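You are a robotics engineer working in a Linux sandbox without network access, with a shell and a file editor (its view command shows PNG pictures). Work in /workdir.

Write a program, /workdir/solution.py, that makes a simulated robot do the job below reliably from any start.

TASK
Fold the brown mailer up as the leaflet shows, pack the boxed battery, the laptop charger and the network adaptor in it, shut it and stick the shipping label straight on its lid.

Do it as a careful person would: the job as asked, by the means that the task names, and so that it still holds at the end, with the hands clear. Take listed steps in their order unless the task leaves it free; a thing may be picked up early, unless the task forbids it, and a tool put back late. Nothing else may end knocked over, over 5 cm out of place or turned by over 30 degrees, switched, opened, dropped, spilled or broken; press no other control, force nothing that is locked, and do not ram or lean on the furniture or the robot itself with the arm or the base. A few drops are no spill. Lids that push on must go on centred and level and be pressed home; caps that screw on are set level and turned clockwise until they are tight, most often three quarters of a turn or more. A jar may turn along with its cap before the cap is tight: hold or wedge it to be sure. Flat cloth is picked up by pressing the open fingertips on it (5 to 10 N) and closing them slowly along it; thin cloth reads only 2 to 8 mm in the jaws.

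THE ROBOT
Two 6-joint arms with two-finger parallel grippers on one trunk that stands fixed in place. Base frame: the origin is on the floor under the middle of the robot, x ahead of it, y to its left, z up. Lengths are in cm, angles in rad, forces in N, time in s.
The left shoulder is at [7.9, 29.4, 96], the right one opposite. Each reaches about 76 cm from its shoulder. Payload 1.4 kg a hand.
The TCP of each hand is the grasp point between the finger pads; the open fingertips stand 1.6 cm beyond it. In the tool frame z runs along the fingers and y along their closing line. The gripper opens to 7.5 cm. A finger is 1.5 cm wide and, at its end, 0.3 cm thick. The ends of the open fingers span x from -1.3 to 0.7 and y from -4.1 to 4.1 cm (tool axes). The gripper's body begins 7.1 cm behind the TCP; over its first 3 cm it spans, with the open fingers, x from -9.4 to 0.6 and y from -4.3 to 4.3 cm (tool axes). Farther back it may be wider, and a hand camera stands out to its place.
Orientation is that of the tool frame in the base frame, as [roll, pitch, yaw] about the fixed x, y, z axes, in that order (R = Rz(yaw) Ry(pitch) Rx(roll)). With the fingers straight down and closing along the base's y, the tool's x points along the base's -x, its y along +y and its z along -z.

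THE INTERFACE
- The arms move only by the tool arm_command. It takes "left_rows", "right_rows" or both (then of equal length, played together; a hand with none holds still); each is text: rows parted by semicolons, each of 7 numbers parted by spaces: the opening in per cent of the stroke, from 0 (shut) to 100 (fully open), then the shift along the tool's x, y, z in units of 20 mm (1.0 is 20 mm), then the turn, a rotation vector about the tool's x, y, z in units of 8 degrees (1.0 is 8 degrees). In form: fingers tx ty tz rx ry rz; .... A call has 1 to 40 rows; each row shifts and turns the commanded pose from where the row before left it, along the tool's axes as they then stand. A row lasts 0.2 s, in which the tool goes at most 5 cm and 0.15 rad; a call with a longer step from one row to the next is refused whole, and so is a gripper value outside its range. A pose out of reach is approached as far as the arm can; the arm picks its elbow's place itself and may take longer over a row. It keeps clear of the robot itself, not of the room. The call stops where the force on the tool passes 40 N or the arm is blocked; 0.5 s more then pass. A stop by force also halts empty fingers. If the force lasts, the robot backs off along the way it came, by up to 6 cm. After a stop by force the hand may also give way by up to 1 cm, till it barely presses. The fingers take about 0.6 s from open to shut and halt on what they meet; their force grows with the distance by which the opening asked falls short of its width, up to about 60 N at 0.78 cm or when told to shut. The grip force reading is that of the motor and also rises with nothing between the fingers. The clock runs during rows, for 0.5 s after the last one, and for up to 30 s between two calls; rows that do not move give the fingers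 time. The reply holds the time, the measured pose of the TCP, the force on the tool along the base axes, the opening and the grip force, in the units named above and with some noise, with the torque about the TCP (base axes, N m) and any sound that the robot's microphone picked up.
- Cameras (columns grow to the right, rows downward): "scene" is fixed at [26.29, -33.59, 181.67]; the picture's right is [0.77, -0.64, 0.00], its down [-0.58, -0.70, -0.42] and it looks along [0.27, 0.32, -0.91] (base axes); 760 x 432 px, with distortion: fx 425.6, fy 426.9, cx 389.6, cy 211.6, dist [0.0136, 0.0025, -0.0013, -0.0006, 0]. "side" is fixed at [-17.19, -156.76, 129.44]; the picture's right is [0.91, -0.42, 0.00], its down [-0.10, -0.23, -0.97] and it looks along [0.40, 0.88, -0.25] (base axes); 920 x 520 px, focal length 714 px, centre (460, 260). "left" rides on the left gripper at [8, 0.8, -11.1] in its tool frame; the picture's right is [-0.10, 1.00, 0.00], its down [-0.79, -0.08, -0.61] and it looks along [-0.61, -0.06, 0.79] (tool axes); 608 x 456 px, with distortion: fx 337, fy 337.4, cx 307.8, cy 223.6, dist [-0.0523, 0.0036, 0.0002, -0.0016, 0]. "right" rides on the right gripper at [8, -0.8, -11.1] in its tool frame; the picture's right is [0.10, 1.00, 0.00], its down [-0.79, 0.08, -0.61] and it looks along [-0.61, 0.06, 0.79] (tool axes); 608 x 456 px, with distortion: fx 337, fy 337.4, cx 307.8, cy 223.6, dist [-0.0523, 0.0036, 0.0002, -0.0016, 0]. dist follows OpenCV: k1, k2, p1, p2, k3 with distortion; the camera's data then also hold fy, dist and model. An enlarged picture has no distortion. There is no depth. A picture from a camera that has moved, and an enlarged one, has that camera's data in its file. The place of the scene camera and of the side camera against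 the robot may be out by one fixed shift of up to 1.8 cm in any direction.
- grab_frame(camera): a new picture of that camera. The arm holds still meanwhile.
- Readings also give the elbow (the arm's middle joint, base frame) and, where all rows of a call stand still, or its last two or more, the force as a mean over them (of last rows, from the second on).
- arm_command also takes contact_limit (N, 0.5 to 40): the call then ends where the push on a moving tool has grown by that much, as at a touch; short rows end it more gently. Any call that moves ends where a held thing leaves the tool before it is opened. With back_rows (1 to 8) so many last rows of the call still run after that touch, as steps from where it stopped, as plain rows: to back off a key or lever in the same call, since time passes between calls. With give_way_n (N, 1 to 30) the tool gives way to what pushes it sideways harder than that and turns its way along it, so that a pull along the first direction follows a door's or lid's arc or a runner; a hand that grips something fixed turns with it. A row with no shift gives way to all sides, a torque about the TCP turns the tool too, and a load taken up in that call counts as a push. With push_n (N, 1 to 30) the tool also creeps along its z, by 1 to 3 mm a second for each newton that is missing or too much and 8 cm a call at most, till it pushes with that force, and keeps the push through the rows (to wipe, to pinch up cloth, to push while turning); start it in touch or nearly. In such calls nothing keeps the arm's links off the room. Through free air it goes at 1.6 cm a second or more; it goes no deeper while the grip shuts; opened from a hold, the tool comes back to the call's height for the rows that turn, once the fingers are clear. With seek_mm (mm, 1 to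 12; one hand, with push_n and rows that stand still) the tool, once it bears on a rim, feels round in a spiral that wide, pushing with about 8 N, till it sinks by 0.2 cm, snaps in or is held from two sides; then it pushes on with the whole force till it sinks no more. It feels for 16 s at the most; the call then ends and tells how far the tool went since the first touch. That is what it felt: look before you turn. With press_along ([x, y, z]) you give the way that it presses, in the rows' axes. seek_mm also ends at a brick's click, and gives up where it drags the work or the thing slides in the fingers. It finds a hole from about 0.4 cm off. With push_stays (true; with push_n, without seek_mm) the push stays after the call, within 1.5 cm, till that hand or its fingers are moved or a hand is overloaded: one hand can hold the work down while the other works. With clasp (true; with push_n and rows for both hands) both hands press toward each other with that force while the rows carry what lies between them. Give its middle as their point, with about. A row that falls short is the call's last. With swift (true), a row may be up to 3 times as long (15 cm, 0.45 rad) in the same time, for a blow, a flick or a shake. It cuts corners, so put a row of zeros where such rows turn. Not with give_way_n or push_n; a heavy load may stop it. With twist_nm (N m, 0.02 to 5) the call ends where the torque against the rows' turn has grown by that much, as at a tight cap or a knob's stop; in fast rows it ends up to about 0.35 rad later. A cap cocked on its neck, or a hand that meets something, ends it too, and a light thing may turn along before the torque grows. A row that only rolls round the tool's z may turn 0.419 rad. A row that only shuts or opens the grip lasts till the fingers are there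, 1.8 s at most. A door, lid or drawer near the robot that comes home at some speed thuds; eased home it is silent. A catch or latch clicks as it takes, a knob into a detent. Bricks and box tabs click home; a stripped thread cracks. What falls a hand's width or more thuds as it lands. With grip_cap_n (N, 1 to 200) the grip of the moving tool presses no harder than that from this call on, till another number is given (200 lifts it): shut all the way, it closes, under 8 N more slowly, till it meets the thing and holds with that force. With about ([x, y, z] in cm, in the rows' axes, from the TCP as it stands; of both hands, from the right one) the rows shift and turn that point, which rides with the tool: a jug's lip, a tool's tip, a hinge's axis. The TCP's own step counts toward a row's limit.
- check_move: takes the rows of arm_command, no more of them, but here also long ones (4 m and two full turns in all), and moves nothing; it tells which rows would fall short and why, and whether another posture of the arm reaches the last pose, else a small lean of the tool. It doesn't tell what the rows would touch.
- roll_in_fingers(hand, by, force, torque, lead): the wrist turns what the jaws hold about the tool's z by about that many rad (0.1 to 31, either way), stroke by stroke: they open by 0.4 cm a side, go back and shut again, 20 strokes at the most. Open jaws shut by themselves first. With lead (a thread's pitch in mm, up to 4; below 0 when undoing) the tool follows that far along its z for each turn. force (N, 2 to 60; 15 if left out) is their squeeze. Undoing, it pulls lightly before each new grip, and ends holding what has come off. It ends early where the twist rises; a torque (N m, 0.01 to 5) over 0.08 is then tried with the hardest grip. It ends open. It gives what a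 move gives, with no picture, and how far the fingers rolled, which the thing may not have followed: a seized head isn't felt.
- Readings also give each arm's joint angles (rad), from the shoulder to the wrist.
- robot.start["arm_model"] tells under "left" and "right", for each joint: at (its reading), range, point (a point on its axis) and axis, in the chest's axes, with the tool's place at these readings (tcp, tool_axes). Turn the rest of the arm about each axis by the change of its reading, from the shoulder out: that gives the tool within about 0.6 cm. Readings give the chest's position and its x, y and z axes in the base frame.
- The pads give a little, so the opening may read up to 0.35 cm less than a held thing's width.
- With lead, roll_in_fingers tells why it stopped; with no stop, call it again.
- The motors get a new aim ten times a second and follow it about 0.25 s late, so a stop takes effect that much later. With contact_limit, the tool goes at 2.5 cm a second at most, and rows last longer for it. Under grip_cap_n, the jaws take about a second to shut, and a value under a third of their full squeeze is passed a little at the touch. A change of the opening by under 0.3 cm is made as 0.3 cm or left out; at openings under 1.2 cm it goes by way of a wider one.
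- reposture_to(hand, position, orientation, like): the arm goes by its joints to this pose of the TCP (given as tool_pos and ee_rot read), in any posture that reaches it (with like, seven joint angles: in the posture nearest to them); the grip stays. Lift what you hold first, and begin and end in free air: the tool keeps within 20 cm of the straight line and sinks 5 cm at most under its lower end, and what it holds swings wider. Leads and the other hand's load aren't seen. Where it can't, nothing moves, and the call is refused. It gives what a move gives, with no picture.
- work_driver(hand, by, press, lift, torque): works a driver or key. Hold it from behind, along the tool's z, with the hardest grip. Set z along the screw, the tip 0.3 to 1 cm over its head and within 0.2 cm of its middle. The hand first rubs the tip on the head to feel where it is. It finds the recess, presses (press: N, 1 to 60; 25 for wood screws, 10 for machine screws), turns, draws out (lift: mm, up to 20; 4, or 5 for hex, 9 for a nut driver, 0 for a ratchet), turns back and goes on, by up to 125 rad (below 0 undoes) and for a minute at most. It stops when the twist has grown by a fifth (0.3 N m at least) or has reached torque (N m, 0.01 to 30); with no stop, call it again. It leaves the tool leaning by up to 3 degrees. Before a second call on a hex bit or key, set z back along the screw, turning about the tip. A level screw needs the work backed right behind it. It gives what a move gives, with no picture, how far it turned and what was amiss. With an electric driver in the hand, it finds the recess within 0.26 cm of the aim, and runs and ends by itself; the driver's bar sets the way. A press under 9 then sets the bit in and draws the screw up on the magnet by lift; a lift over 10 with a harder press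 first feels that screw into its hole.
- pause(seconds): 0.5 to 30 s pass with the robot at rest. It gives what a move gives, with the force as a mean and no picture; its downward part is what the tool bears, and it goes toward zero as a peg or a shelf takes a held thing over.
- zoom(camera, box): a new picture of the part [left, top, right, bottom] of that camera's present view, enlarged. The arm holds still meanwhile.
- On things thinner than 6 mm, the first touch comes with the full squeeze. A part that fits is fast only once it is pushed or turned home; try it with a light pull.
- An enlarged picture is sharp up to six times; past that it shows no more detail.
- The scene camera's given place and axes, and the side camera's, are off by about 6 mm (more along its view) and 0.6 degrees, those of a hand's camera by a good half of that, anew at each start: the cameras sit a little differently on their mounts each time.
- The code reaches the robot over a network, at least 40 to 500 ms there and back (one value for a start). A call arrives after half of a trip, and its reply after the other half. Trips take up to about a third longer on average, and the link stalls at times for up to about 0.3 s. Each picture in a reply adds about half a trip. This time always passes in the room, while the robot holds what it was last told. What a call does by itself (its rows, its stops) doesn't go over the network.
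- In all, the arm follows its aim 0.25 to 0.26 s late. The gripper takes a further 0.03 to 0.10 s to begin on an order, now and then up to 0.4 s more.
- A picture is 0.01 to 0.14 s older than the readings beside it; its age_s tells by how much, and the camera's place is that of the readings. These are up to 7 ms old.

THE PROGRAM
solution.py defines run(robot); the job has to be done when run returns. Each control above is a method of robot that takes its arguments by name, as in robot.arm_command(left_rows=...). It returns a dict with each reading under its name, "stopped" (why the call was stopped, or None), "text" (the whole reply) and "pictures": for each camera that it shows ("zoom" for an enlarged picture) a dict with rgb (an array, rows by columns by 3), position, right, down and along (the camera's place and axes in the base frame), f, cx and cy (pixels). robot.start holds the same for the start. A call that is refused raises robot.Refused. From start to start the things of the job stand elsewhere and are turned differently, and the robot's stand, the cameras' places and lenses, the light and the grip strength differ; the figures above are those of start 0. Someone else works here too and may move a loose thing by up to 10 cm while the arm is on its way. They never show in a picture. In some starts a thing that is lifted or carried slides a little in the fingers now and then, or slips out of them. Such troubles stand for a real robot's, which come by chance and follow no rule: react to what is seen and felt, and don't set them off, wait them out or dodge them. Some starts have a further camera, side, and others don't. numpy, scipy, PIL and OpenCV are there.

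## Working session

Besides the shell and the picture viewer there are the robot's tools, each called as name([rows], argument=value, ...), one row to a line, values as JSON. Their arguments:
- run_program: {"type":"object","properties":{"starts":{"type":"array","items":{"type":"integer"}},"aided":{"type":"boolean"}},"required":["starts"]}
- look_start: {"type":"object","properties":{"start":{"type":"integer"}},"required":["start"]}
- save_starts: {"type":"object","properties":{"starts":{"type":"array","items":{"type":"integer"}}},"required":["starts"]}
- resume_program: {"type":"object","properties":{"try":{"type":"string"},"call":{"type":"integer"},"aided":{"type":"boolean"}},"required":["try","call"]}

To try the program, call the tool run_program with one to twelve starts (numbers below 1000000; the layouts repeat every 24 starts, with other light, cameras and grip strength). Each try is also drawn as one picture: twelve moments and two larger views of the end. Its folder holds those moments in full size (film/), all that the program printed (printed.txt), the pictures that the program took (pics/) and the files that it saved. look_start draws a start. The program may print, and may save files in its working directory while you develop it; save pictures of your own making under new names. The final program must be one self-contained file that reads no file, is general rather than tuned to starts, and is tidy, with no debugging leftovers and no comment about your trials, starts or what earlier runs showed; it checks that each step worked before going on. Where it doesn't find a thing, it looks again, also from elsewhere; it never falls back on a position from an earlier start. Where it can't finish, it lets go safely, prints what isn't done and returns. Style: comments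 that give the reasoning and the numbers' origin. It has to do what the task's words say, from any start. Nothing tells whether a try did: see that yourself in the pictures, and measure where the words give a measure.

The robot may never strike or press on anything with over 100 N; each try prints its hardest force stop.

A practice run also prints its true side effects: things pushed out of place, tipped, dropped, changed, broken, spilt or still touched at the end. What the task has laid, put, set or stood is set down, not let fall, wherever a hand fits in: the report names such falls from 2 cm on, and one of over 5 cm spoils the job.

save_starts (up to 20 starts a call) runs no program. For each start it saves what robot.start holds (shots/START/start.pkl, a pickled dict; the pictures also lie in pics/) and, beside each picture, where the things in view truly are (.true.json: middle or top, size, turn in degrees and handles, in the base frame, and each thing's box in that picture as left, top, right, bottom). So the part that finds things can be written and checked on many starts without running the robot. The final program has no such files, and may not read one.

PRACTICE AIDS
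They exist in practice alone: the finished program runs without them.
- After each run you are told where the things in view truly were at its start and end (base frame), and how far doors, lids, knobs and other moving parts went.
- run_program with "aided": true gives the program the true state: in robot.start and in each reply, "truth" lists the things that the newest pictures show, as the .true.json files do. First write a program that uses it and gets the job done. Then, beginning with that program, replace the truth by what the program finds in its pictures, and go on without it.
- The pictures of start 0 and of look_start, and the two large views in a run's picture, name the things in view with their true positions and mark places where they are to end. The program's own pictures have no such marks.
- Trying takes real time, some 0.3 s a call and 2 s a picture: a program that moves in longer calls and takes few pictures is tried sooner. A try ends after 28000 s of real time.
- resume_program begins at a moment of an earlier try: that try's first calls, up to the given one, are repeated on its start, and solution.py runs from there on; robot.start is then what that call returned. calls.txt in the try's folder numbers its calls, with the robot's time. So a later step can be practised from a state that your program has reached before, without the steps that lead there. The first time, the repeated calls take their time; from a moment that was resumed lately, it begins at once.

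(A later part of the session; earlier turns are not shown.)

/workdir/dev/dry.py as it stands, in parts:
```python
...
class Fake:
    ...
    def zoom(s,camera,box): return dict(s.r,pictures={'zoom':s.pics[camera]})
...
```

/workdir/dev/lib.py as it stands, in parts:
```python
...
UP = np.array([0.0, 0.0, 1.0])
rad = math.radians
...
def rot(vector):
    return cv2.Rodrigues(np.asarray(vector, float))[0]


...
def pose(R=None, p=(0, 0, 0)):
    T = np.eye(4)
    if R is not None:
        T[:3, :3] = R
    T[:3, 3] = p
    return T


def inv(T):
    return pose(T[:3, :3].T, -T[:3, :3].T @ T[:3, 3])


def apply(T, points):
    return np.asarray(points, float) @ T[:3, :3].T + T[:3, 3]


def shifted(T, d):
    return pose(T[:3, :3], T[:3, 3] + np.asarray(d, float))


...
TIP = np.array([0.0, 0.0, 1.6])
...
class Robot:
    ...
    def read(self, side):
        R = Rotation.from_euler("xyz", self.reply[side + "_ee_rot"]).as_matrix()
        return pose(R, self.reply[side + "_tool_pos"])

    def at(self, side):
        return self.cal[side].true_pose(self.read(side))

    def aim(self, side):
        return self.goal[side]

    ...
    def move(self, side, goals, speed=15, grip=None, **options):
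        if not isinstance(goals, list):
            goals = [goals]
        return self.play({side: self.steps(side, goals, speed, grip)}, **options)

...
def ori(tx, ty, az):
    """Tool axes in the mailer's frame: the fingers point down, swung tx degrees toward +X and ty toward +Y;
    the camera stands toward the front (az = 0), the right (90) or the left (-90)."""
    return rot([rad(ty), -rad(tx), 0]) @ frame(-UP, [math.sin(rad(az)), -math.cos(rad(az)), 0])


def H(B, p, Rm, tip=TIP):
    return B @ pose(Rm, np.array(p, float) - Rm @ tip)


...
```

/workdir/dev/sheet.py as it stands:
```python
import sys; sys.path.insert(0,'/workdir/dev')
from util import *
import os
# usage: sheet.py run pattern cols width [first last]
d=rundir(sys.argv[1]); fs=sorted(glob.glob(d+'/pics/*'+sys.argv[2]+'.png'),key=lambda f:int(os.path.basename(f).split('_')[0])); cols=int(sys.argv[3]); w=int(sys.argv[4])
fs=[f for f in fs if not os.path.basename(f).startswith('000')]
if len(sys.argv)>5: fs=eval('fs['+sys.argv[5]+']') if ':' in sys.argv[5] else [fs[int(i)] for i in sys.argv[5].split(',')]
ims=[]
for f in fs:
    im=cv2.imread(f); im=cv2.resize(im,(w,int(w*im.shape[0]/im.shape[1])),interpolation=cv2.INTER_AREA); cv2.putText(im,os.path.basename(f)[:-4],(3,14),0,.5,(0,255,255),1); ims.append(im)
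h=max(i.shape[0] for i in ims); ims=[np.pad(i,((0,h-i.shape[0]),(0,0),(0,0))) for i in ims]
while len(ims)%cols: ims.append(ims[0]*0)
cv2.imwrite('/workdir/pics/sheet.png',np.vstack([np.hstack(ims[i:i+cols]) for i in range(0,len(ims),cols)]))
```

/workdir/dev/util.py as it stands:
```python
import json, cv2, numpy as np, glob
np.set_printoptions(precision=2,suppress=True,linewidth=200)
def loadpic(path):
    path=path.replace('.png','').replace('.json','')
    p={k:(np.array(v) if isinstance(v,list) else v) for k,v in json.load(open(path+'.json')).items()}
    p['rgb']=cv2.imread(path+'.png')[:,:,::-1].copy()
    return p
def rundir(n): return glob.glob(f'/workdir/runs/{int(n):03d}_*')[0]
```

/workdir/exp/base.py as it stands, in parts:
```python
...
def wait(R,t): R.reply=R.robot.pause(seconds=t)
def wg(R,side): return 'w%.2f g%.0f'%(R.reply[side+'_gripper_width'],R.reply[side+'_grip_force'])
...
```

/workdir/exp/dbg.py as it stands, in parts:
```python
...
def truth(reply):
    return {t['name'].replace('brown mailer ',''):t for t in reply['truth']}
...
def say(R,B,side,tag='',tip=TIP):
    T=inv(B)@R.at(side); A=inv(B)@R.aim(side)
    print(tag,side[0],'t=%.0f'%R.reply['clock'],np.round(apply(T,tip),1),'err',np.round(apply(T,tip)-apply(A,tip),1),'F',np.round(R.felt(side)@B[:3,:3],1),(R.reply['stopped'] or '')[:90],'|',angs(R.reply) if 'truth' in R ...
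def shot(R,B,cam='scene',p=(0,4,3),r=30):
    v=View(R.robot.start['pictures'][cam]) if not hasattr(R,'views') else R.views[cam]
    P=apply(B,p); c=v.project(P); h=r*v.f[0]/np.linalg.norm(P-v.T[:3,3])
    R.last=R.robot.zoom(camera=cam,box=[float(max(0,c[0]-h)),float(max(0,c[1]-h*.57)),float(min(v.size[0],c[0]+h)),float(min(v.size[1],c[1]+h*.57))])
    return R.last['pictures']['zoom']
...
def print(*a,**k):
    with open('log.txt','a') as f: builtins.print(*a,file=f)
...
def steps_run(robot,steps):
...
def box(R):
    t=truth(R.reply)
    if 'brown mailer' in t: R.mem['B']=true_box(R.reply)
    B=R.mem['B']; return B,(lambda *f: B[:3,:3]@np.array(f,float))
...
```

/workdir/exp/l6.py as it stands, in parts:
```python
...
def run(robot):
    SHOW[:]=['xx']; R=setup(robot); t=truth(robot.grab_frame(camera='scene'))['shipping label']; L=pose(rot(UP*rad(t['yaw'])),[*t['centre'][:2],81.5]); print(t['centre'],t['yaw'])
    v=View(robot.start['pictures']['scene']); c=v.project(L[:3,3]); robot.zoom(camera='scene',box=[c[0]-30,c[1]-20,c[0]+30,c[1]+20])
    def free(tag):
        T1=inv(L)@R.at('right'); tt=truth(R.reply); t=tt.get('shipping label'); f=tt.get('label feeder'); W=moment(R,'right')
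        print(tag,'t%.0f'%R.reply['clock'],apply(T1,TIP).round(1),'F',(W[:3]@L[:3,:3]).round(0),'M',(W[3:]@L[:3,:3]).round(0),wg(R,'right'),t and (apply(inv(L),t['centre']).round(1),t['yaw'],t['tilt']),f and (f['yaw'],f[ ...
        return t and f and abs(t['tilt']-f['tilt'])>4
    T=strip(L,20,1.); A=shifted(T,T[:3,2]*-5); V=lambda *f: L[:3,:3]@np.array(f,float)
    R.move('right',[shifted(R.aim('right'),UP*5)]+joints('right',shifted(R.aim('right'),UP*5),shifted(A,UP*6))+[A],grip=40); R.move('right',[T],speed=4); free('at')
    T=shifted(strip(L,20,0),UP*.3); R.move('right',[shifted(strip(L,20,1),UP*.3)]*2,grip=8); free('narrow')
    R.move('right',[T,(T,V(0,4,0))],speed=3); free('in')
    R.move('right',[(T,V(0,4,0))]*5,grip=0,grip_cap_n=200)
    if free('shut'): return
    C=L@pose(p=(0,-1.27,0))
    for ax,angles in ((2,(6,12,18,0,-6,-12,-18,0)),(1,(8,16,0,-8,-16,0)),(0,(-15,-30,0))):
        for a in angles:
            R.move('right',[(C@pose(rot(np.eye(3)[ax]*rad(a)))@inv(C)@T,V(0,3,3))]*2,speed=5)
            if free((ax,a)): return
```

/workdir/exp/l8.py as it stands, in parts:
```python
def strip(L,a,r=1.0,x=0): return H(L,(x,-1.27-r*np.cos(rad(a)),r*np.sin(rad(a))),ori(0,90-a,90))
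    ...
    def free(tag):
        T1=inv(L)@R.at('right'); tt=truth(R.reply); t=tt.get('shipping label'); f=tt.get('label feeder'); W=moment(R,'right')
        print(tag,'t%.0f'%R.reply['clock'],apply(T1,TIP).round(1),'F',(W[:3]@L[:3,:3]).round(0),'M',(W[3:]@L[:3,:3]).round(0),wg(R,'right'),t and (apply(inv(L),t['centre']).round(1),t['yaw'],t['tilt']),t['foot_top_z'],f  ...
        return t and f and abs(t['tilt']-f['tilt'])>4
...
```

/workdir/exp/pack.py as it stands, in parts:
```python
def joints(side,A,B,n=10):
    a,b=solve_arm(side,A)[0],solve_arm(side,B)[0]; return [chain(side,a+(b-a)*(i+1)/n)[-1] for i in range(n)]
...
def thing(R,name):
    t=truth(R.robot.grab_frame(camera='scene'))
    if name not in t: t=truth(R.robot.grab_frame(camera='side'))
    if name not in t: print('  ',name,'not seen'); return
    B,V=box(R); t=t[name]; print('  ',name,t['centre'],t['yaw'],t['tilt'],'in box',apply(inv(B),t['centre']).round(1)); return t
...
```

```bash
cd /workdir; for r in 074 075 076 077 078; do echo == $r; grep -v 'trunk\|shipping\|== take' runs/${r}_start4/log.txt | sed 's/  */ /g; s/\[ /[/g; s/ \]/]/g; s/\[58.4, -30.1, 82..\]//; s/| 45.3.*//' | cut -c1-130 | head -26; done
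```

```text
== 074
at r t=676 [0.3 -2.4 0.4] err [0.3 -0.4 -0.1] F [-0.1 2.4 -1.4] | None None | llw~89 l=92 rlw=89
shutw0.00 g52 r t=678 [0.3 -2.2 1.] err [0.3 -0.1 0.4] F [-0.2 3.3 -2.6] | None None | llw~89 l=92 rlw=89
 r t=680 [0.1 -2.1 1.1] err [0.2 0. 0.5] F [-1.1 4.9 0.3] | None None | llw~89 l=92 rlw=89
 free [54.0, -29.3, 82.5] -108.0 1 [7.6, 7.6, 0.0] [81.5, 83.5] [0.2 -4.4 1.]
== stick
7 r t=687 [5.7 -3.1 10.5] err [3.8 -0.8 -5.] F [-5.4 -5.6 13.] | 37.8 3.7 74.1 -114.0 0 | llw~89 l=91 rlw=89
 7 [8.4 6.2 9.6] -126.0 25 [7.8 11.4]
3 r t=689 [5.5 -3.1 10.2] err [3.6 -0.8 -1.4] F [-6. 3.8 1.] | 37.8 3.7 74.1 -114.0 0 | llw~89 l=91 rlw=89
 3 [8.1 6.1 9.4] -126.0 26 [7.7 11.2]
2 r t=690 [5.4 -3. 10.1] err [3.5 -0.8 -0.5] F [-6.2 5.7 -1.8] | 37.8 3.7 74.1 -114.0 0 | llw~89 l=91 rlw=89
 2 [8. 6.2 9.4] -126.0 27 [7.7 11.2]
1 r t=691 [5.2 -3. 10.] err [3.4 -0.8 0.4] F [-6.2 7.7 -4.5] | 37.8 3.7 74.1 -114.0 0 | llw~89 l=91 rlw=89
 1 [7.9 6.1 9.5] -126.0 28 [7.6 11.3]
0 r t=693 [5.2 -2.8 9.9] err [3.4 -0.6 1.3] F [-6.5 9. -6.6] | 37.8 3.7 74.1 -114.0 0 | llw~89 l=91 rlw=89
 0 [7.8 6.2 9.5] -126.0 29 [7.6 11.4]
== press
 choose left [((60, 0, 120), 0.4, 'other@0')]
!! hands 1.0
!! hands 0.3
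!! hands 0.4
hold l t=701 [0.3 2.9 11.7] err [-1.2 1.1 4.1] F [10.3 6.1 -16.2] | 37.7 3.6 74.1 -114.0 0 | llw~89 l=91 rlw=89
 held [7.6 6.2 9.5] -127.0 28 [7.6 11.3]
!! hands 0.7
open r t=703 [4.2 3.2 9.1] err [0.9 0.1 0.5] F [-2.3 2.2 -2.2] | 37.7 3.6 74.1 -114.0 0 | llw~89 l=89 rlw=89
 open [11.8 5.6 7.9] -128.0 2 [7.7 8.]
!! hands 0.9
== 075
at r t=7 [0.4 -2.3 0.5] err [-0.1 -0.3 -0.] F [0.2 2.7 -1.5] 
shutw0.00 g48 r t=9 [0.5 -2.2 1.] err [-0. -0.1 0.4] F [0.2 3.3 -2.6] 
shut [0.5 -2.2 1.] [1. -0. -0.] F [-0.1 4.4 -1.6] M [-45. 1. -10.] w0.00 g48 [58.4, -30.0, 82.3] -102.0 0 [81.5, 83.0]
push 5 [0.5 -2.1 1.1] [1. -0. -0.] F [-0.2 9.7 0.] M [-41. -1. -13.] w0.00 g48 [58.4, -30.0, 82.3] -102.0 0 [81.5, 83.0]
push 9 [0.5 -2.1 1.2] [1. -0. -0.] F [-0.7 13.9 -0.3] M [-36. -9. -24.] w0.00 g48 [58.4, -30.0, 82.3] -102.0 0 [81.5, 83.0]
roll 4 [0.5 -2.1 1.1] [1. 0. -1.] F [-0.7 4.9 1.9] M [-56. 33. -49.] w0.03 g48 [58.4, -30.0, 82.3] -102.0 0 [81.5, 83.1]
roll 8 [0.5 -2.1 1.2] [0. 2. -2.] F [-1.2 5. 2.6] M [-89. 63. -84.] w0.03 g50 [58.4, -30.0, 82.3] -102.0 0 [81.5, 83.1]
roll 12 [0.5 -2.1 1.2] [0. 4. -4.] F [-0. 3.2 2.4] M [-53. 94. -65.] w0.12 g52 [58.4, -30.0, 82.3] -102.0 0 [81.5, 83.1]
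roll 16 [0.5 -2.1 1.2] [0. 6. -5.] F [0. 3.5 3.3] M [-88. 111. -76.] w0.21 g52 [58.4, -30.0, 82.3] -102.0 0 [81.5, 83.2]
roll 20 [0.4 -2. 1.3] [1. 9. -7.] F [-0. 4. 3.8] M [-118. 120. -84.] w0.36 g52 [58.4, -30.0, 82.4] -102.0 0 [81.5, 83.2]
roll 0 [0.4 -2.1 1.1] [0. -0. -0.] F [0.8 1.9 -0.7] M [86. 2. 20.] w0.00 g48 [58.4, -30.0, 82.3] -102.0 0 [81.5, 83.1]
roll -8 [0.4 -2.1 1.1] [1. -2. 1.] F [2. 2.6 -0.2] M [84. -53. 90.] w0.03 g50 [58.4, -30.0, 82.2] -102.0 0 [81.5, 83.0]
roll -16 [0.6 -2. 1.2] [2. -7. 5.] F [-0.1 3.9 0.7] M [34. -104. 52.] w0.18 g52 [58.5, -30.3, 82.3] -100.0 1 [81.5, 83.0]
roll -24 [0.6 -1.8 1.5] [2. -13. 9.] F [0.9 2.8 0.1] M [69. -103. 80.] w0.30 g52 [58.8, -30.3, 82.5] -98.0 4 [81.6, 83.3]
== 076
at r t=7 [-0.6 -2.4 0.6] err [0. -0.3 -0.] F [0.2 2.8 -1.6] 
shutw0.03 g49 r t=9 [-0.7 -2.5 1.2] err [-0.1 -0.4 0.6] F [0.3 8.1 -5.3] 
shut [-0.7 -2.5 1.2] [0. -1. -1.] F [1.9 6. -5.5] M [42. 18. 41.] w0.03 g49  -102.0 0 [81.5, 83.0]
(0, 0, 0) [-0.6 -2.5 1.2] [0. -1. -1.] F [1.3 6.6 -5.5] M [33. 8. 25.] w0.03 g49  -102.0 0 [81.5, 83.0]
 later [-0.6 -2.5 1.2] [0. -1. -1.] F [1.3 6.6 -5.5] M [33. 8. 25.] w0.03 g49  -102.0 0 [81.5, 83.0]
(0, 0, 4) [-0.6 -2.5 1.3] [1. -1. -1.] F [0.1 9.2 -1.4] M [-23. -4. -3.] w0.03 g49  -102.0 0 [81.5, 83.0]
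 later [-0.6 -2.5 1.4] [1. -1. -1.] F [-0. 9.4 -1.5] M [-24. -5. -7.] w0.03 g49  -102.0 0 [81.5, 83.0]
(0, 6, 0) [-0.6 -2.4 1.3] [1. -1. -1.] F [-0.2 14.4 -5.] M [-19. -9. -15.] w0.03 g49  -102.0 0 [81.5, 83.1]
 later [-0.6 -2.4 1.3] [1. -1. -1.] F [-0.3 14.6 -5.1] M [-21. -10. -17.] w0.03 g48  -102.0 0 [81.5, 83.1]
(0, 6, 4) [-0.6 -2.4 1.5] [1. -1. -1.] F [-0.1 14.9 -1.7] M [-11. -6. -9.] w0.03 g48  -102.0 0 [81.5, 83.1]
 later [-0.6 -2.4 1.5] [1. -1. -1.] F [-0. 14.9 -1.4] M [-18. -5. -9.] w0.03 g49  -102.0 0 [81.5, 83.1]
(0, 0, 8) [-0.6 -2.4 1.5] [1. -1. -1.] F [0.4 8.9 2.4] M [-16. 3. 3.] w0.03 g49  -102.0 0 [81.5, 83.1]
 later [-0.6 -2.4 1.5] [1. -1. -1.] F [0.5 8.8 2.6] M [-19. 5. 5.] w0.03 g48  -102.0 0 [81.5, 83.1]
(0, 0, 12) [-0.6 -2.2 1.7] [2. -1. -1.] F [0.5 8.6 6.6] M [-23. 6. 6.] w0.03 g49 [58.5, -30.1, 82.4] -102.0 0 [81.6, 83.2]
 later [-0.6 -2.2 1.7] [2. -1. -1.] F [0.5 8.5 6.4] M [-16. 5. 6.] w0.03 g49 [58.5, -30.1, 82.4] -102.0 1 [81.6, 83.2]
(0, -6, 4) [-0.6 -2.5 1.3] [1. -1. -1.] F [0.6 2.6 -1.7] M [-4. 3. 6.] w0.03 g49  -102.0 0 [81.5, 83.0]
 later [-0.6 -2.5 1.2] [1. -1. -1.] F [0.8 2.5 -1.4] M [-11. 7. 9.] w0.03 g48  -102.0 0 [81.5, 83.1]
(-4, 0, 4) [-1.1 -2.5 1.4] [1. -1. -0.] F [-2.2 8.9 -1.6] M [-8. 12. 19.] w0.03 g49  -102.0 0 [81.5, 83.1]
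 later [-1.1 -2.5 1.3] [1. -1. -0.] F [-2.3 8.8 -1.4] M [-14. 12. 16.] w0.03 g49  -102.0 0 [81.5, 83.1]
(-8, 0, 4) [-1.3 -2.5 1.3] [1. -0. 0.] F [-6. 8.3 -1.4] M [-4. 13. 19.] w0.03 g49  -102.0 0 [81.5, 83.1]
 later [-1.3 -2.5 1.3] [1. -0. 0.] F [-6.1 8.5 -1.3] M [-10. 12. 15.] w0.03 g49  -102.0 0 [81.5, 83.1]
(4, 0, 4) [-0.5 -2.4 1.4] [1. -1. -1.] F [4.4 8. -1.7] M [5. 3. 6.] w0.03 g48  -102.0 0 [81.5, 83.1]
 later [-0.5 -2.4 1.3] [1. -1. -1.] F [4.1 7.9 -1.7] M [9. -1. 3.] w0.03 g49  -102.0 0 [81.5, 83.0]
(8, 0, 4) [-0.2 -2.4 1.3] [1. -1. -1.] F [7.4 7.9 -1.2] M [-9. -5. -8.] w0.03 g49  -102.0 0 [81.5, 83.0]
 later [-0.2 -2.4 1.3] [1. -1. -1.] F [7.7 7.7 -1.3] M [-2. -3. -3.] w0.03 g49  -102.0 0 [81.5, 83.0]
== 077
at r t=676 [-0. -2.4 0.4] err [0.3 -0.3 -0.] F [0. 2.7 -1.4] | None None | 
shutw0.03 g52 r t=678 [-0.1 -2.2 0.8] err [0.2 -0.1 0.3] F [-0. 2.4 -1.7] | None None | 
 r t=683 [-0.1 -2.4 0.6] err [-0.1 -0.3 0.2] F [0.4 4.8 -3.] | None None | 
 choose left [((60, 10, -150), 0.8, 'table@0')]
!! tight left 0.03 [-0.69 1.26 0.52 0.56 0.8 1.82]
!! hands 1.9
 l t=693 [-4.9 4.7 -0.1] err [0. 0. 0.] F [0. 0. 0.] stopped in row 14 (left hand): the arm was blocked (hand on something outside
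 held [47.6, -25.9, 82.1] -104.0 0 [7.6, 7.6, 0.0] [81.5, 82.6] [-0.1 -0.1 0.6]
== peel
!! hands 1.9
(0, 0, 15) [-0.1 -2. 1.4] F [1.7 3.6 14.5] M [-80. 23. 21.] w0.03 g52 [47.9, -26.0, 82.4] -104.0 2 [81.7, 83.0] None
!! hands 1.9
(0, 0, 22) [-0.4 -1.1 3.] F [0.9 -1. 19.3] M [-72. 32. -7.] w0.03 g52 [48.9, -26.2, 83.5] -104.0 10 [82.6, 84.5] None
== 078
at r t=7 [-0.6 -2.4 0.6] err [0. -0.3 -0.] F [0.2 3. -1.7] 
shutw0.03 g49 r t=9 [-0.7 -2.1 1.] err [-0.1 -0.1 0.4] F [0.2 3. -2.3] 
shut [-0.7 -2.1 1.] [1. -0. -0.] F [0.3 3. -2.1] M [-3. 2. 4.] w0.03 g49  -102.0 0 [81.5, 83.0]
0 [-0.7 -2.1 1.1] [1. -0. -0.] F [0.2 4. 1.3] M [-9. -0. -0.] w0.03 g48  -102.0 0 [81.5, 83.0]
3 [-0.7 -2.1 1.1] [1. 0. 2.] F [3.2 2.1 3.5] M [-27. 36. 81.] w0.03 g49  -102.0 0 [81.5, 83.0]
6 [-0.7 -2.1 1.1] [2. 1. 4.] F [2.9 2.8 4.3] M [-60. 15. 81.] w0.03 g49  -102.0 0 [81.5, 83.0]
9 [-0.7 -2.1 1.1] [1. 2. 7.] F [3.3 2.2 3.9] M [-35. 7. 101.] w0.03 g49  -102.0 0 [81.5, 83.0]
12 [-0.8 -2.1 1.1] [2. 2. 10.] F [2.8 3. 5.] M [-81. -14. 92.] w0.06 g50  -102.0 0 [81.5, 83.0]
15 [-0.8 -2.1 1.1] [1. 3. 13.] F [2. 3. 4.5] M [-66. -32. 79.] w0.06 g51  -102.0 0 [81.5, 83.0]
18 [-0.9 -2.1 1.1] [1. 3. 16.] F [2.4 2.6 5.2] M [-79. -36. 89.] w0.09 g52  -102.0 0 [81.5, 83.0]
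21 [-0.9 -2.1 1.1] [1. 3. 19.] F [2.4 2.8 4.4] M [-60. -39. 92.] w0.12 g52  -102.0 0 [81.5, 83.0]
0 [-0.8 -2.2 1.1] [1. -0. 1.] F [-2.5 6.7 -0.1] M [-25. -39. -73.] w0.03 g49  -102.0 0 [81.5, 83.0]
-6 [-0.6 -2.2 1.2] [-0. -2. -5.] F [-2.5 5.5 -1.1] M [19. -19. -87.] w0.03 g49  -102.0 0 [81.5, 83.1]
-12 [-0.5 -2.2 1.2] [-0. -3. -10.] F [-4. 7.7 -0.8] M [-43. -28. -152.] w0.06 g50  -102.0 0 [81.5, 83.1]
-18 [-0.4 -2.3 1.2] [-1. -4. -16.] F [-3.5 7.3 -0.9] M [-37. -26. -154.] w0.12 g52  -102.0 0 [81.5, 83.2]
later [-0.4 -2.3 1.2] [-1. -4. -16.] F [-3.1 6.9 -0.9] M [-28. -20. -142.] w0.12 g52  -102.0 0 [81.5, 83.2]
```

```bash
cd /workdir; python3 - <<'E'
s=open('/workdir/exp/l6.py').read()
i=s.index("    T=strip(L,20,1.)")
s=s[:i].replace("f and (f['yaw'],f['tilt']))","t['foot_top_z'][1],f and f['yaw'])")+'''    V=lambda *f: L[:3,:3]@np.array(f,float); T=strip(L,30,1.2); A=shifted(T,T[:3,2]*-4)
    R.move('right',[shifted(R.aim('right'),UP*5)]+joints('right',shifted(R.aim('right'),UP*5),shifted(A,UP*6))+[A],grip=36)
    for x in (.6,.3,0,-.3,-.6):
        T=strip(L,30,1.2,x); C=T@pose(p=(0,0,1.1))
        R.move('right',[shifted(T,T[:3,2]*-1.5),T],speed=4); R.move('right',[T]*5,grip=0,grip_cap_n=200); free(x)
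        for a in (12,24,-12,0):
            R.move('right',[(C@pose(rot([0,rad(a)*np.sign(T[2,1]),0]))@inv(C)@T,V(0,0,4))]*2,speed=5)
            if free(('  ',a)): return
        R.move('right',[T]*3,grip=36)
'''
open('/workdir/exp/l8.py','w').write(s)
E
python3 build.py exp/dbg.py exp/cal4.py exp/base.py exp/e.py exp/pack.py exp/l8.py
```

```text
(no output)
```

run_program(starts=[4], aided=true)

```text
start 4: the program ran to its end; ended at 34 s after 20 calls; force stops 0; side effects: sp label is still touched; picture: runs/090_start4/film.png
truly, at the start (base frame, cm): brown mailer middle [45.3, 2.2, 74.1], turned -81.0 degrees; boxed battery middle [56.8, 41.1, 74.8], turned -91.0 degrees; brown mailer inside top [45.7, 2.2, 74.3], turned -81.0 degrees; laptop charger middle [33.1, 35.3, 75.1], turned 85.0 degrees; network adaptor middle [58.2, -16.3, 74.8], turned 33.0 degrees; shipping label middle [58.4, -30.0, 81.5], turned -102.0 degrees; brown mailer left front ear middle [35.1, 12.9, 74.1], turned to -0.0 degrees (shut 90.0, open 0.0); brown mailer left inner wall middle [42.0, 23.8, 74.1], turned to 0.0 degrees (shut 90.0, open 0.0); brown mailer left wall top middle [42.6, 19.9, 74.1], turned to 0.0 degrees (shut 90.0, open 0.0); brown mailer left outer wall middle [43.2, 16.0, 74.1], turned to -0.0 degrees (shut 90.0, open 0.0); brown mailer left back ear middle [51.7, 15.4, 74.1], turned to 0.0 degrees (shut 90.0, open 0.0); brown mailer front wall middle [36.8, 0.9, 74.1], turned to -0.0 degrees (shut 90.0, open 0.0); brown mailer left lid wing middle [60.1, 16.4, 74.1], turned to 0.0 degrees (shut 90.0, open 0.0); brown mailer back wall middle [53.7, 3.4, 74.1], turned to -0.0 degrees (shut 90.0, open 0.0); brown mailer right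 inner wall middle [48.5, -19.5, 74.1], turned to 0.0 degrees (shut 90.0, open 0.0); brown mailer right front ear middle [38.8, -11.1, 74.1], turned to -0.0 degrees (shut 90.0, open 0.0)
truly, at the end (base frame, cm): brown mailer middle [45.3, 2.2, 74.1], turned -81.0 degrees; boxed battery middle [56.8, 41.1, 74.8], turned -91.0 degrees; brown mailer inside top [45.7, 2.2, 74.3], turned -81.0 degrees; laptop charger middle [33.1, 35.3, 75.1], turned 85.0 degrees; network adaptor middle [58.2, -16.3, 74.8], turned 33.0 degrees; shipping label middle [60.1, -30.2, 85.1], turned -97.0 degrees; label feeder middle [62.8, -31.0, 77.7], turned -101.0 degrees; brown mailer right inner wall middle [48.5, -19.5, 74.1], turned to 0.0 degrees (shut 90.0, open 0.0); brown mailer right wall top middle [48.0, -15.6, 74.1], turned to 0.0 degrees (shut 90.0, open 0.0); brown mailer right outer wall middle [47.4, -11.7, 74.1], turned to -0.0 degrees (shut 90.0, open 0.0); brown mailer right back ear middle [55.4, -8.6, 74.1], turned to 0.0 degrees (shut 90.0, open 0.0); brown mailer right lid wing middle [63.7, -7.0, 74.1], turned to 0.0 degrees (shut 90.0, open 0.0); brown mailer left front ear middle [35.1, 12.9, 74.1], turned to -0.0 degrees (shut 90.0, open 0.0); brown mailer left inner wall middle [42.0, 23.8, 74.1], turned to 0.0 degrees (shut 90.0, open 0.0); brown mailer left wall top middle [42.6, 19.9, 74.1], turned to 0.0 degrees (shut 90.0, open 0.0); brown mailer left outer wall middle [43.2, 16.0, 74.1], turned to -0.0 degrees (shut 90.0, open 0.0)
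truly, parts that move: brown mailer left front ear turns from 90 (shut) to 0 (open) degrees: -0 at the start, -0 to -0 on the way, -0 at the end; brown mailer left inner wall turns from 90 (shut) to 0 (open) degrees: 0 at the start, 0 to 0 on the way, 0 at the end; brown mailer left wall top turns from 90 (shut) to 0 (open) degrees: 0 at the start, 0 to 0 on the way, 0 at the end; brown mailer left outer wall turns from 90 (shut) to 0 (open) degrees: -0 at the start, -0 to -0 on the way, -0 at the end; brown mailer left back ear turns from 90 (shut) to 0 (open) degrees: 0 at the start, 0 to 0 on the way, 0 at the end; brown mailer front wall turns from 90 (shut) to 0 (open) degrees: -0 at the start, -0 to -0 on the way, -0 at the end; brown mailer left lid wing turns from 90 (shut) to 0 (open) degrees: 0 at the start, 0 to 0 on the way, 0 at the end; brown mailer back wall turns from 90 (shut) to 0 (open) degrees: -0 at the start, -0 to -0 on the way, -0 at the end
```

```bash
cd /workdir; dev/log 200 | sed 's/array//g'
```

```text
[58.4, -30.0, 81.5] -102.0
!! tight right -0.08 [-0.46 0.13 1.38 1.62 0.06 -0.44]
0.6 t10 [0.5 -2.3 0.9] F [1. 2. -1.] M [-21. 14. 17.] w0.00 g52 (([0. , 0. , 0.7]), -102.0, 0) 82.8 -102.0
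(' ', 12) t11 [0.3 -2.3 1.1] F [4. 3. 6.] M [-104. 45. 99.] w0.00 g52 (([0. , 0. , 0.7]), -102.0, 0) 82.8 -102.0
(' ', 24) t12 [0.1 -2.3 1.1] F [3. 2. 1.] M [27. 54. 80.] w0.00 g52 (([0. , 0. , 0.7]), -102.0, 0) 82.9 -102.0
(' ', -12) t15 [0.6 -2.4 1.2] F [-4. 8. -2.] M [14. -74. -121.] w0.00 g52 (([0. , 0. , 0.7]), -102.0, 0) 82.9 -102.0
(' ', 0) t16 [0.5 -2.3 1.1] F [4. 1. 4.] M [-4. 52. 93.] w0.00 g52 (([0. , 0. , 0.7]), -102.0, 0) 82.8 -102.0
0.3 t21 [0.3 -2.3 0.9] F [-0. 2. -1.] M [-22. -1. -12.] w0.00 g51 (([0. , 0. , 0.7]), -102.0, 0) 82.8 -102.0
(' ', 12) t22 [0.2 -2.2 1.] F [2. 1. 5.] M [-54. 28. 55.] w0.00 g51 (([0. , 0. , 0.7]), -102.0, 0) 82.8 -102.0
(' ', 24) t24 [0. -2.2 1.] F [4. 1. 4.] M [-13. 52. 92.] w0.03 g52 (([0.1, 0. , 0.7]), -101.0, 0) 82.8 -101.0
(' ', -12) t26 [0.4 -2.4 1.1] F [-5. 8. -1.] M [-25. -72. -150.] w0.03 g52 (([0.1, 0. , 0.7]), -101.0, 0) 82.9 -101.0
(' ', 0) t28 [0.4 -2.3 1.1] F [2. 1. 5.] M [-56. 42. 56.] w0.00 g52 (([0.1, 0. , 0.7]), -101.0, 0) 82.8 -101.0
0 t33 [-0.1 -2.3 0.9] F [-0. 3. -0.] M [-44. 2. -15.] w0.03 g52 (([0.1, 0. , 0.7]), -101.0, 0) 82.8 -101.0
(' ', 12) t34 [-0.4 -0.7 4.] F [0. 0. 1.] M [-28. -2. 8.] w0.03 g52 (([-0.2, 1.7, 3.7]), -97.0, 6) 86.1 -101.0
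```

```bash
cd /workdir; ls runs/070_start4/pics | grep png | tr '\n' ' '; python3 - <<'E'
import cv2,glob,json,numpy as np
f=sorted(glob.glob('/workdir/runs/070_start4/pics/*zoom.png'))
for x in f:
    j=json.load(open(x[:-3]+'json')); print(x[-12:],j.get('f'),j.get('cx'),j.get('cy'),np.round(j['position'],0))
E
```

```text
000_left.png 000_right.png 000_scene.png 000_side.png 001_scene.png 006_zoom.png 009_zoom.png 013_zoom.png 016_zoom.png 020_zoom.png 023_zoom.png 026_zoom.png 006_zoom.png 2307.2 230.5 -260.3 [ 58. -86. 125.]
009_zoom.png 2310.1 233.8 -260.0 [ 58. -86. 125.]
013_zoom.png 2314.4 235.3 -260.8 [ 58. -86. 125.]
016_zoom.png 2323.1 245.7 -277.4 [ 58. -86. 125.]
020_zoom.png 2327.4 249.2 -284.1 [ 58. -86. 125.]
023_zoom.png 2334.8 253.1 -292.8 [ 58. -86. 125.]
026_zoom.png 2307.2 241.7 -245.5 [ 58. -86. 125.]
```

```bash
cd /workdir; cat > /tmp/reg.py <<'E'
import cv2,json,numpy as np
def load(n):
    p='/workdir/runs/070_start4/pics/%s_zoom.'%n; j=json.load(open(p+'json')); im=cv2.imread(p+'png',0).astype(np.float32)
    return im,np.array([[j['f'],0,j['cx']],[0,j.get('fy',j['f']),j['cy']],[0,0,1]]),j
a,Ka,j=load('006'); A=np.array([j['right'],j['down'],j['along']])
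def pr(P): q=Ka@(A@(np.array(P)-j['position'])); return q[:2]/q[2]
c,s=np.cos(np.radians(-102)),np.sin(np.radians(-102)); L=lambda x,y,z:[58.4+c*x-s*y,-30+s*x+c*y,81.5+z]
pts={'root':L(1.5,0,0),'rear':L(0,2.5,0),'barend':L(5,-.8,0),'corner':L(6,0,-1),'far':L(-6,0,0)}
vis=cv2.cvtColor(a.astype(np.uint8),cv2.COLOR_GRAY2BGR)
for n in ('009','013','016','020','023','026'):
    b,Kb,_=load(n); b=cv2.warpPerspective(b,Ka@np.linalg.inv(Kb),a.shape[::-1],flags=cv2.INTER_CUBIC); o=''
    for k,P in pts.items():
        x,y=pr(P).astype(int); w=32; d,_=cv2.phaseCorrelate(a[y-w:y+w,x-w:x+w].copy(),b[y-w:y+w,x-w:x+w].copy(),cv2.createHanningWindow((2*w,2*w),cv2.CV_32F)); o+=' %s %.1f,%.1f'%(k,*d)
    print(n,o)
print('px/cm',np.linalg.norm(pr(L(0,1,0))-pr(L(0,0,0))))
E
python3 /tmp/reg.py
```

```text
009  root 0.2,0.0 rear 0.0,-0.1 barend 0.1,-0.1 corner -0.3,0.1 far -0.1,-0.1
013  root 0.0,0.1 rear -0.0,-0.1 barend -0.4,0.4 corner 0.1,-0.0 far -0.1,-0.1
016  root 0.0,-0.0 rear 0.0,-0.0 barend -0.3,0.2 corner 0.1,-0.2 far -0.1,-0.1
020  root 0.0,0.0 rear -0.1,-0.1 barend -0.2,0.2 corner -0.6,-0.0 far -0.0,-0.2
023  root -0.3,0.1 rear -0.3,-0.1 barend -0.2,-0.2 corner -0.3,-0.1 far -0.1,-0.1
026  root -11.3,-1.2 rear -12.0,-2.8 barend -9.3,-0.5 corner -8.1,-0.7 far -0.4,0.2
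px/cm 33.7805656100735
```

```bash
cd /workdir; cat > exp/l.py <<'E'
def strip(L,a,r=1.0,x=0): return H(L,(x,-1.27-r*np.cos(rad(a)),r*np.sin(rad(a))),ori(0,90-a,90))
def labpose(R):
    t=thing(R,'shipping label'); return pose(rot(UP*rad(t['yaw'])),[*t['centre'][:2],81.5])
def take(R):
    B,V=box(R); L=R.mem['L']=labpose(R); T=strip(L,30,.8); A=shifted(T,T[:3,2]*-5)
    R.move('right',joints('right',R.aim('right'),shifted(A,UP*6))+[A],grip=36)
    for x in (.7,.4,.1,-.2,-.5,-.8):
        T=strip(L,30,.8,x); C=T@pose(p=(0,0,.9)); tw=lambda a: C@pose(rot([0,rad(a)*np.sign(T[2,1]),0]))@inv(C)@T
        R.move('right',[shifted(tw(-10),T[:3,2]*-1.5),tw(-10)],speed=4); R.move('right',[tw(-10)]*5,grip=0,grip_cap_n=200); say(R,L,'right','%.1f '%x+wg(R,'right'))
        for a in (0,10,20):
            R.move('right',[(tw(a),UP*3)]*2,speed=5); z=apply(inv(L)@R.at('right'),TIP)[2]
            if z>2: print('  free at',x,a,z); break
        else:
            R.move('right',[T]*3,grip=36); continue
        break
    R.move('right',[shifted(T,L[:3,:3]@(0,-2,7))],speed=6); t=thing(R,'shipping label'); print(t); Hd=R.at('right')
    R.mem['dyaw']=t['yaw']-np.degrees(np.arctan2(*Hd[1::-1,2]))+90; print('dyaw',R.mem['dyaw'],apply(inv(Hd),t['centre']))
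def view(R,tag):
    B,V=box(R); shot(R,B,'side',(1,0,8),11); t=truth(R.last).get('shipping label')
    if t: print('  ',tag,apply(inv(B),t['centre']).round(1),t['yaw'],t['tilt'],(np.array(t['foot_top_z'])-74).round(1))
def stick(R):
    B,V=box(R); G=B@pose(rot(UP*rad(-R.mem['dyaw'])),(1.5,0,7.6)); T=strip(G,30,.8,.2); R.mem['T']=T
    R.move('right',joints('right',R.aim('right'),shifted(T,UP*7)),speed=10); say(R,B,'right',7); view(R,7)
    for h in (3,2,1,0): R.move('right',[shifted(T,UP*h)],speed=3); say(R,B,'right',h); view(R,h)
def letgo(R):
    B,V=box(R); T=shifted(R.mem['T'],T_up(R.mem['T'])*.5)
    R.move('right',[T]*3,grip=14); say(R,B,'right','open'); view(R,'open')
    for d in (1,2.5,5): R.move('right',[shifted(T,V(0,-d,.1*d))],speed=3); say(R,B,'right',d); view(R,d)
def T_up(T): return T[:3,1]*np.sign(T[2,1])
def run(robot): SHOW[:]=['xx']; steps_run(robot,[tuck1,take,stick,letgo])
E
EXTRA="exp/t.py exp/l.py" POSE="42 1 -94" dev/b 66:tuck1 | head -3
```

```text
resume 066_start4 call 288
      1   File "/workdir/solution.py", line 960, in run
      1   File "/workdir/solution.py", line 582, in steps_run
```

resume_program(try="066_start4", call=288, aided=true)

```text
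start 4: the program ran to its end; ended at 710 s after 32 calls; force stops 0; side effects: sp label is still touched; picture: runs/091_start4/film.png
truly, at the start (base frame, cm): brown mailer middle [45.3, 2.2, 74.1], turned -81.0 degrees; boxed battery middle [56.8, 41.1, 74.8], turned -91.0 degrees; brown mailer inside top [45.7, 2.2, 74.3], turned -81.0 degrees; laptop charger middle [33.1, 35.3, 75.1], turned 85.0 degrees; network adaptor middle [58.2, -16.3, 74.8], turned 33.0 degrees; shipping label middle [58.4, -30.0, 81.5], turned -102.0 degrees; brown mailer left front ear middle [35.1, 12.9, 74.1], turned to -0.0 degrees (shut 90.0, open 0.0); brown mailer left inner wall middle [42.0, 23.8, 74.1], turned to 0.0 degrees (shut 90.0, open 0.0); brown mailer left wall top middle [42.6, 19.9, 74.1], turned to 0.0 degrees (shut 90.0, open 0.0); brown mailer left outer wall middle [43.2, 16.0, 74.1], turned to -0.0 degrees (shut 90.0, open 0.0); brown mailer left back ear middle [51.7, 15.4, 74.1], turned to 0.0 degrees (shut 90.0, open 0.0); brown mailer front wall middle [36.8, 0.9, 74.1], turned to -0.0 degrees (shut 90.0, open 0.0); brown mailer left lid wing middle [60.1, 16.4, 74.1], turned to 0.0 degrees (shut 90.0, open 0.0); brown mailer back wall middle [53.7, 3.4, 74.1], turned to -0.0 degrees (shut 90.0, open 0.0); brown mailer right inner wall middle [48.5, -19.5, 74.1], turned to 0.0 degrees (shut 90.0, open 0.0); brown mailer right front ear middle [38.8, -11.1, 74.1], turned to -0.0 degrees (shut 90.0, open 0.0)
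truly, at the end (base frame, cm): brown mailer middle [41.6, 1.1, 74.1], turned -95.0 degrees; shipping label middle [36.8, -0.4, 82.0], turned -96.0 degrees; brown mailer front wall middle [36.7, 1.5, 77.8], turned to 89.3 degrees (shut 90.0, open 0.0); brown mailer tuck flap middle [37.0, 1.5, 77.8], turned to 88.4 degrees (shut 90.0, open 0.0); brown mailer lid middle [41.7, 1.1, 81.3], turned to 91.2 degrees (shut 90.0, open 0.0); brown mailer right front ear middle [38.1, -8.6, 77.7], turned to 89.4 degrees (shut 90.0, open 0.0); brown mailer right wall top middle [40.8, -8.9, 81.4], turned to 93.8 degrees (shut 90.0, open 0.0); brown mailer right lid wing middle [41.2, -8.1, 78.6], turned to 89.2 degrees (shut 90.0, open 0.0); brown mailer right inner wall middle [40.9, -8.5, 77.8], turned to 85.6 degrees (shut 90.0, open 0.0); brown mailer right outer wall middle [40.8, -9.2, 77.8], turned to 89.6 degrees (shut 90.0, open 0.0); brown mailer back wall middle [46.5, 0.7, 77.8], turned to 91.0 degrees (shut 90.0, open 0.0); brown mailer left front ear middle [39.7, 11.3, 77.7], turned to 89.4 degrees (shut 90.0, open 0.0); brown mailer left wall top middle [42.5, 11.1, 81.5], turned to 87.2 degrees (shut 90.0, open 0.0); brown mailer left inner wall middle [42.4, 10.7, 77.9], turned to 92.2 degrees (shut 90.0, open 0.0); brown mailer left outer wall middle [42.5, 11.4, 77.8], turned to 89.6 degrees (shut 90.0, open 0.0); label feeder middle [62.8, -31.0, 77.7], turned -101.0 degrees
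truly, parts that move: brown mailer left front ear turns from 90 (shut) to 0 (open) degrees: -0 at the start, -0 to 89.4 on the way, 89.4 at the end; brown mailer left inner wall turns from 90 (shut) to 0 (open) degrees: 0 at the start, 0 to 92.2 on the way, 92.2 at the end; brown mailer left wall top turns from 90 (shut) to 0 (open) degrees: 0 at the start, 0 to 87.2 on the way, 87.2 at the end; brown mailer left outer wall turns from 90 (shut) to 0 (open) degrees: -0 at the start, -0 to 89.6 on the way, 89.6 at the end; brown mailer left back ear turns from 90 (shut) to 0 (open) degrees: 0 at the start, 0 to 0 on the way, 0 at the end; brown mailer front wall turns from 90 (shut) to 0 (open) degrees: -0 at the start, -0 to 89.3 on the way, 89.3 at the end; brown mailer left lid wing turns from 90 (shut) to 0 (open) degrees: 0 at the start, 0 to 0 on the way, 0 at the end; brown mailer back wall turns from 90 (shut) to 0 (open) degrees: -0 at the start, -0 to 91 on the way, 91 at the end
```

```bash
cd /workdir; dev/log 120 | sed 's/array//g'; python3 dev/sheet.py 91 zoom 3 500
```

```text
== take
 shipping label [58.4, -30.0, 81.5] -102.0 0 in box [29.5 19.3 7.5]
0.7 w0.03 g52 r t=678 [1.1 -2. 0.8] err [0.2 -0. 0.4] F [-0.1 1.2 -1.4] | None None | 
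0.4 w0.03 g50 r t=688 [0.6 -2.1 0.8] err [0. -0.1 0.4] F [0.3 2.4 -2.2] | None None | 
 free at 0.4 10 2.598031469691063
 shipping label [56.2, -30.3, 87.9] -103.0 10 in box [30. 17.2 13.9]
{'name': 'shipping label', 'centre': [56.2, -30.3, 87.9], 'size': [7.6, 7.6, 0.0], 'yaw': -103.0, 'tilt': 10, 'foot_top_
dyaw -0.907858544511484 [0.15 -0.62 3.58]
== stick
7 r t=698 [1.9 -2. 14.7] err [0.1 -0.1 -0.3] F [-0.1 -0.1 0.5] | None None | 
 7 [1.7 0. 14.4] -96.0 12 [13.1 15.7]
3 r t=700 [1.8 -2.1 10.8] err [0.1 -0.2 -0.2] F [-0.1 0.6 0.1] | None None | 
 3 [1.7 -0.1 10.3] -96.0 14 [9. 11.7]
2 r t=701 [1.9 -2.3 9.7] err [0.1 -0.3 -0.3] F [-0.2 1.2 -0.] | None None | 
 2 [1.7 -0.2 9.2] -96.0 14 [7.9 10.6]
1 r t=702 [1.9 -2.3 8.8] err [0.1 -0.3 -0.2] F [-0.3 1.5 -0.3] | None None | 
 1 [1.7 -0.2 8.6] -96.0 13 [7.5 9.7]
0 r t=704 [1.9 -2.2 7.9] err [0.1 -0.2 -0.1] F [-0.2 1.2 -0.3] | None None | 
 0 [1.7 -0.1 8.1] -96.0 2 [7.4 8.8]
== letgo
open r t=705 [1.9 -2.1 8.] err [0.2 -0.4 -0.4] F [-0.3 1.3 0.] | None None | 
 open [1.7 -0.1 8.] -95.0 5 [7.6 8.4]
1 r t=706 [1.9 -2.9 8.] err [0.2 -0.2 -0.5] F [0.1 -0.7 0.8] | None None | 
 1 [1.8 -0.6 8.] -96.0 5 [7.5 8.4]
2.5 r t=708 [1.9 -4.2 8.] err [0.2 -0. -0.7] F [0.2 -1.9 1.6] | None None | 
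 2.5 [1.8 -2.1 8.] -96.0 6 [7.5 8.5]
5 r t=710 [2. -6.9 8.1] err [0.3 -0.2 -0.8] F [-0.1 -0.6 1.5] | None None | 
 5 [1.9 -4.8 8.] -96.0 8 [7.4 8.7]
```

View /workdir/pics/sheet.png

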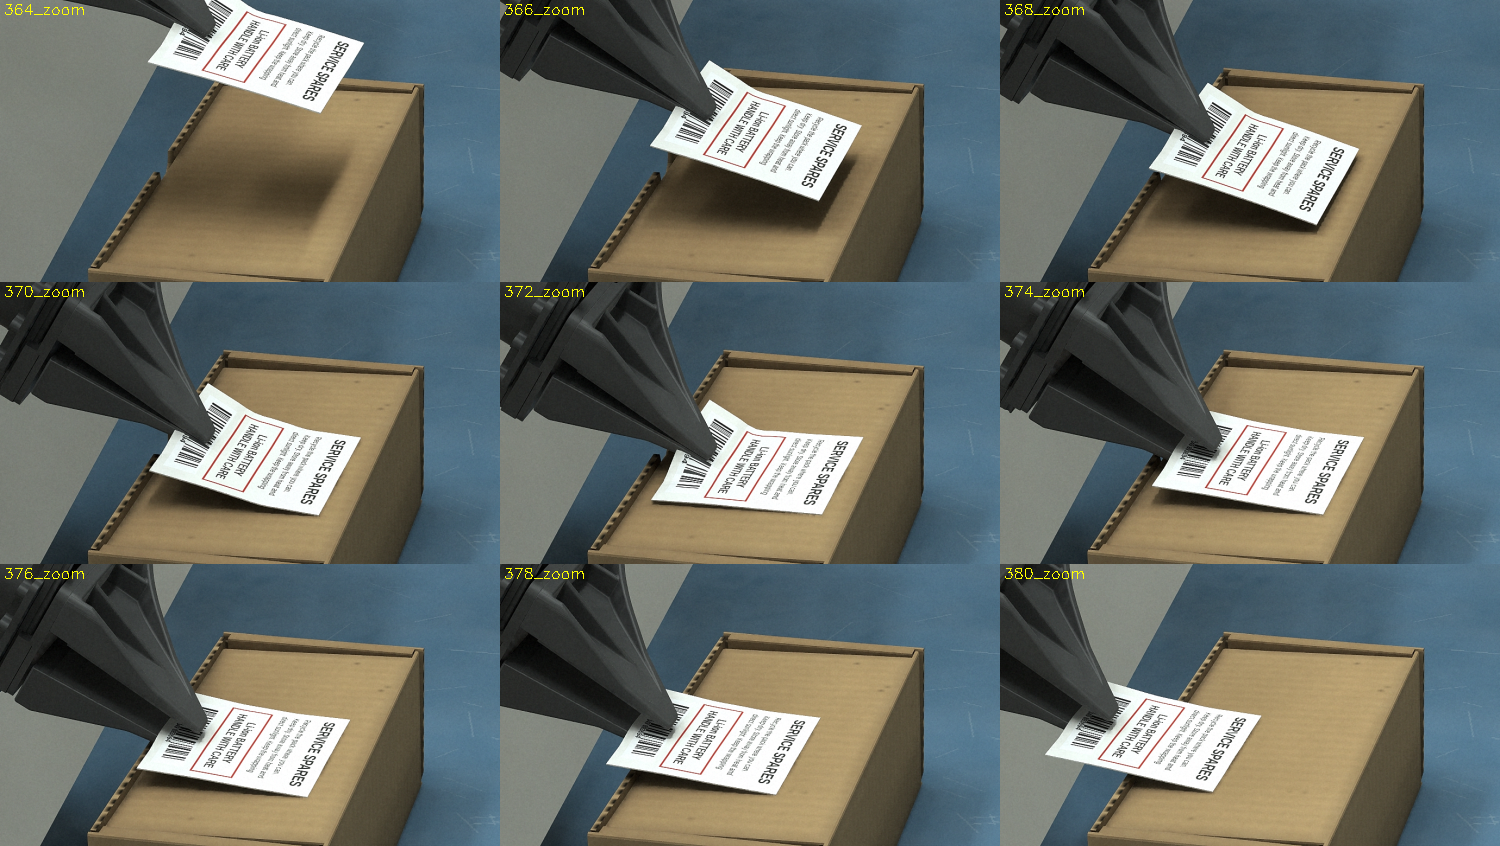

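```bash
cd /workdir; python3 - <<'E'
s=open('exp/l.py').read()
i=s.index("def stick(R):")
s=s[:i]+'''def stick(R):
    B,V=box(R); G=R.mem['G']=B@pose(rot(UP*rad(-R.mem['dyaw'])),(1.5,0,7.45)); T=strip(G,30,.8,.2)
    R.move('right',joints('right',R.aim('right'),shifted(T,UP*7)),speed=10)
    R.move('right',[shifted(T,UP*.5)]+[shifted(strip(G,a,.8,.2),UP*.3) for a in (40,50,58)],speed=4); say(R,B,'right'); view(R,58)
    T=R.mem['T']=strip(G,58,.8,.2); R.move('right',[T,(T,UP*-7)],speed=3); wait(R,2); say(R,B,'right'); view(R,'pressed')
def letgo(R):
    B,V=box(R); T=shifted(R.mem['T'],T_up(R.mem['T'])*.4)
    R.move('right',[R.mem['T']]+[T]*3,grip=14); say(R,B,'right','open'); view(R,'open')
    for d in (1,2.5,5): R.move('right',[shifted(T,T[:3,2]*-d)],speed=3); say(R,B,'right',d); view(R,d)
def T_up(T): return T[:3,1]*np.sign(T[2,1])
def run(robot): SHOW[:]=['xx']; steps_run(robot,[tuck1,take,stick,letgo])
'''
open('exp/l.py','w').write(s)
E
EXTRA="exp/t.py exp/l.py" POSE="42 1 -94" dev/b 91:take | head -3
```

```text
resume 091_start4 call 302
```

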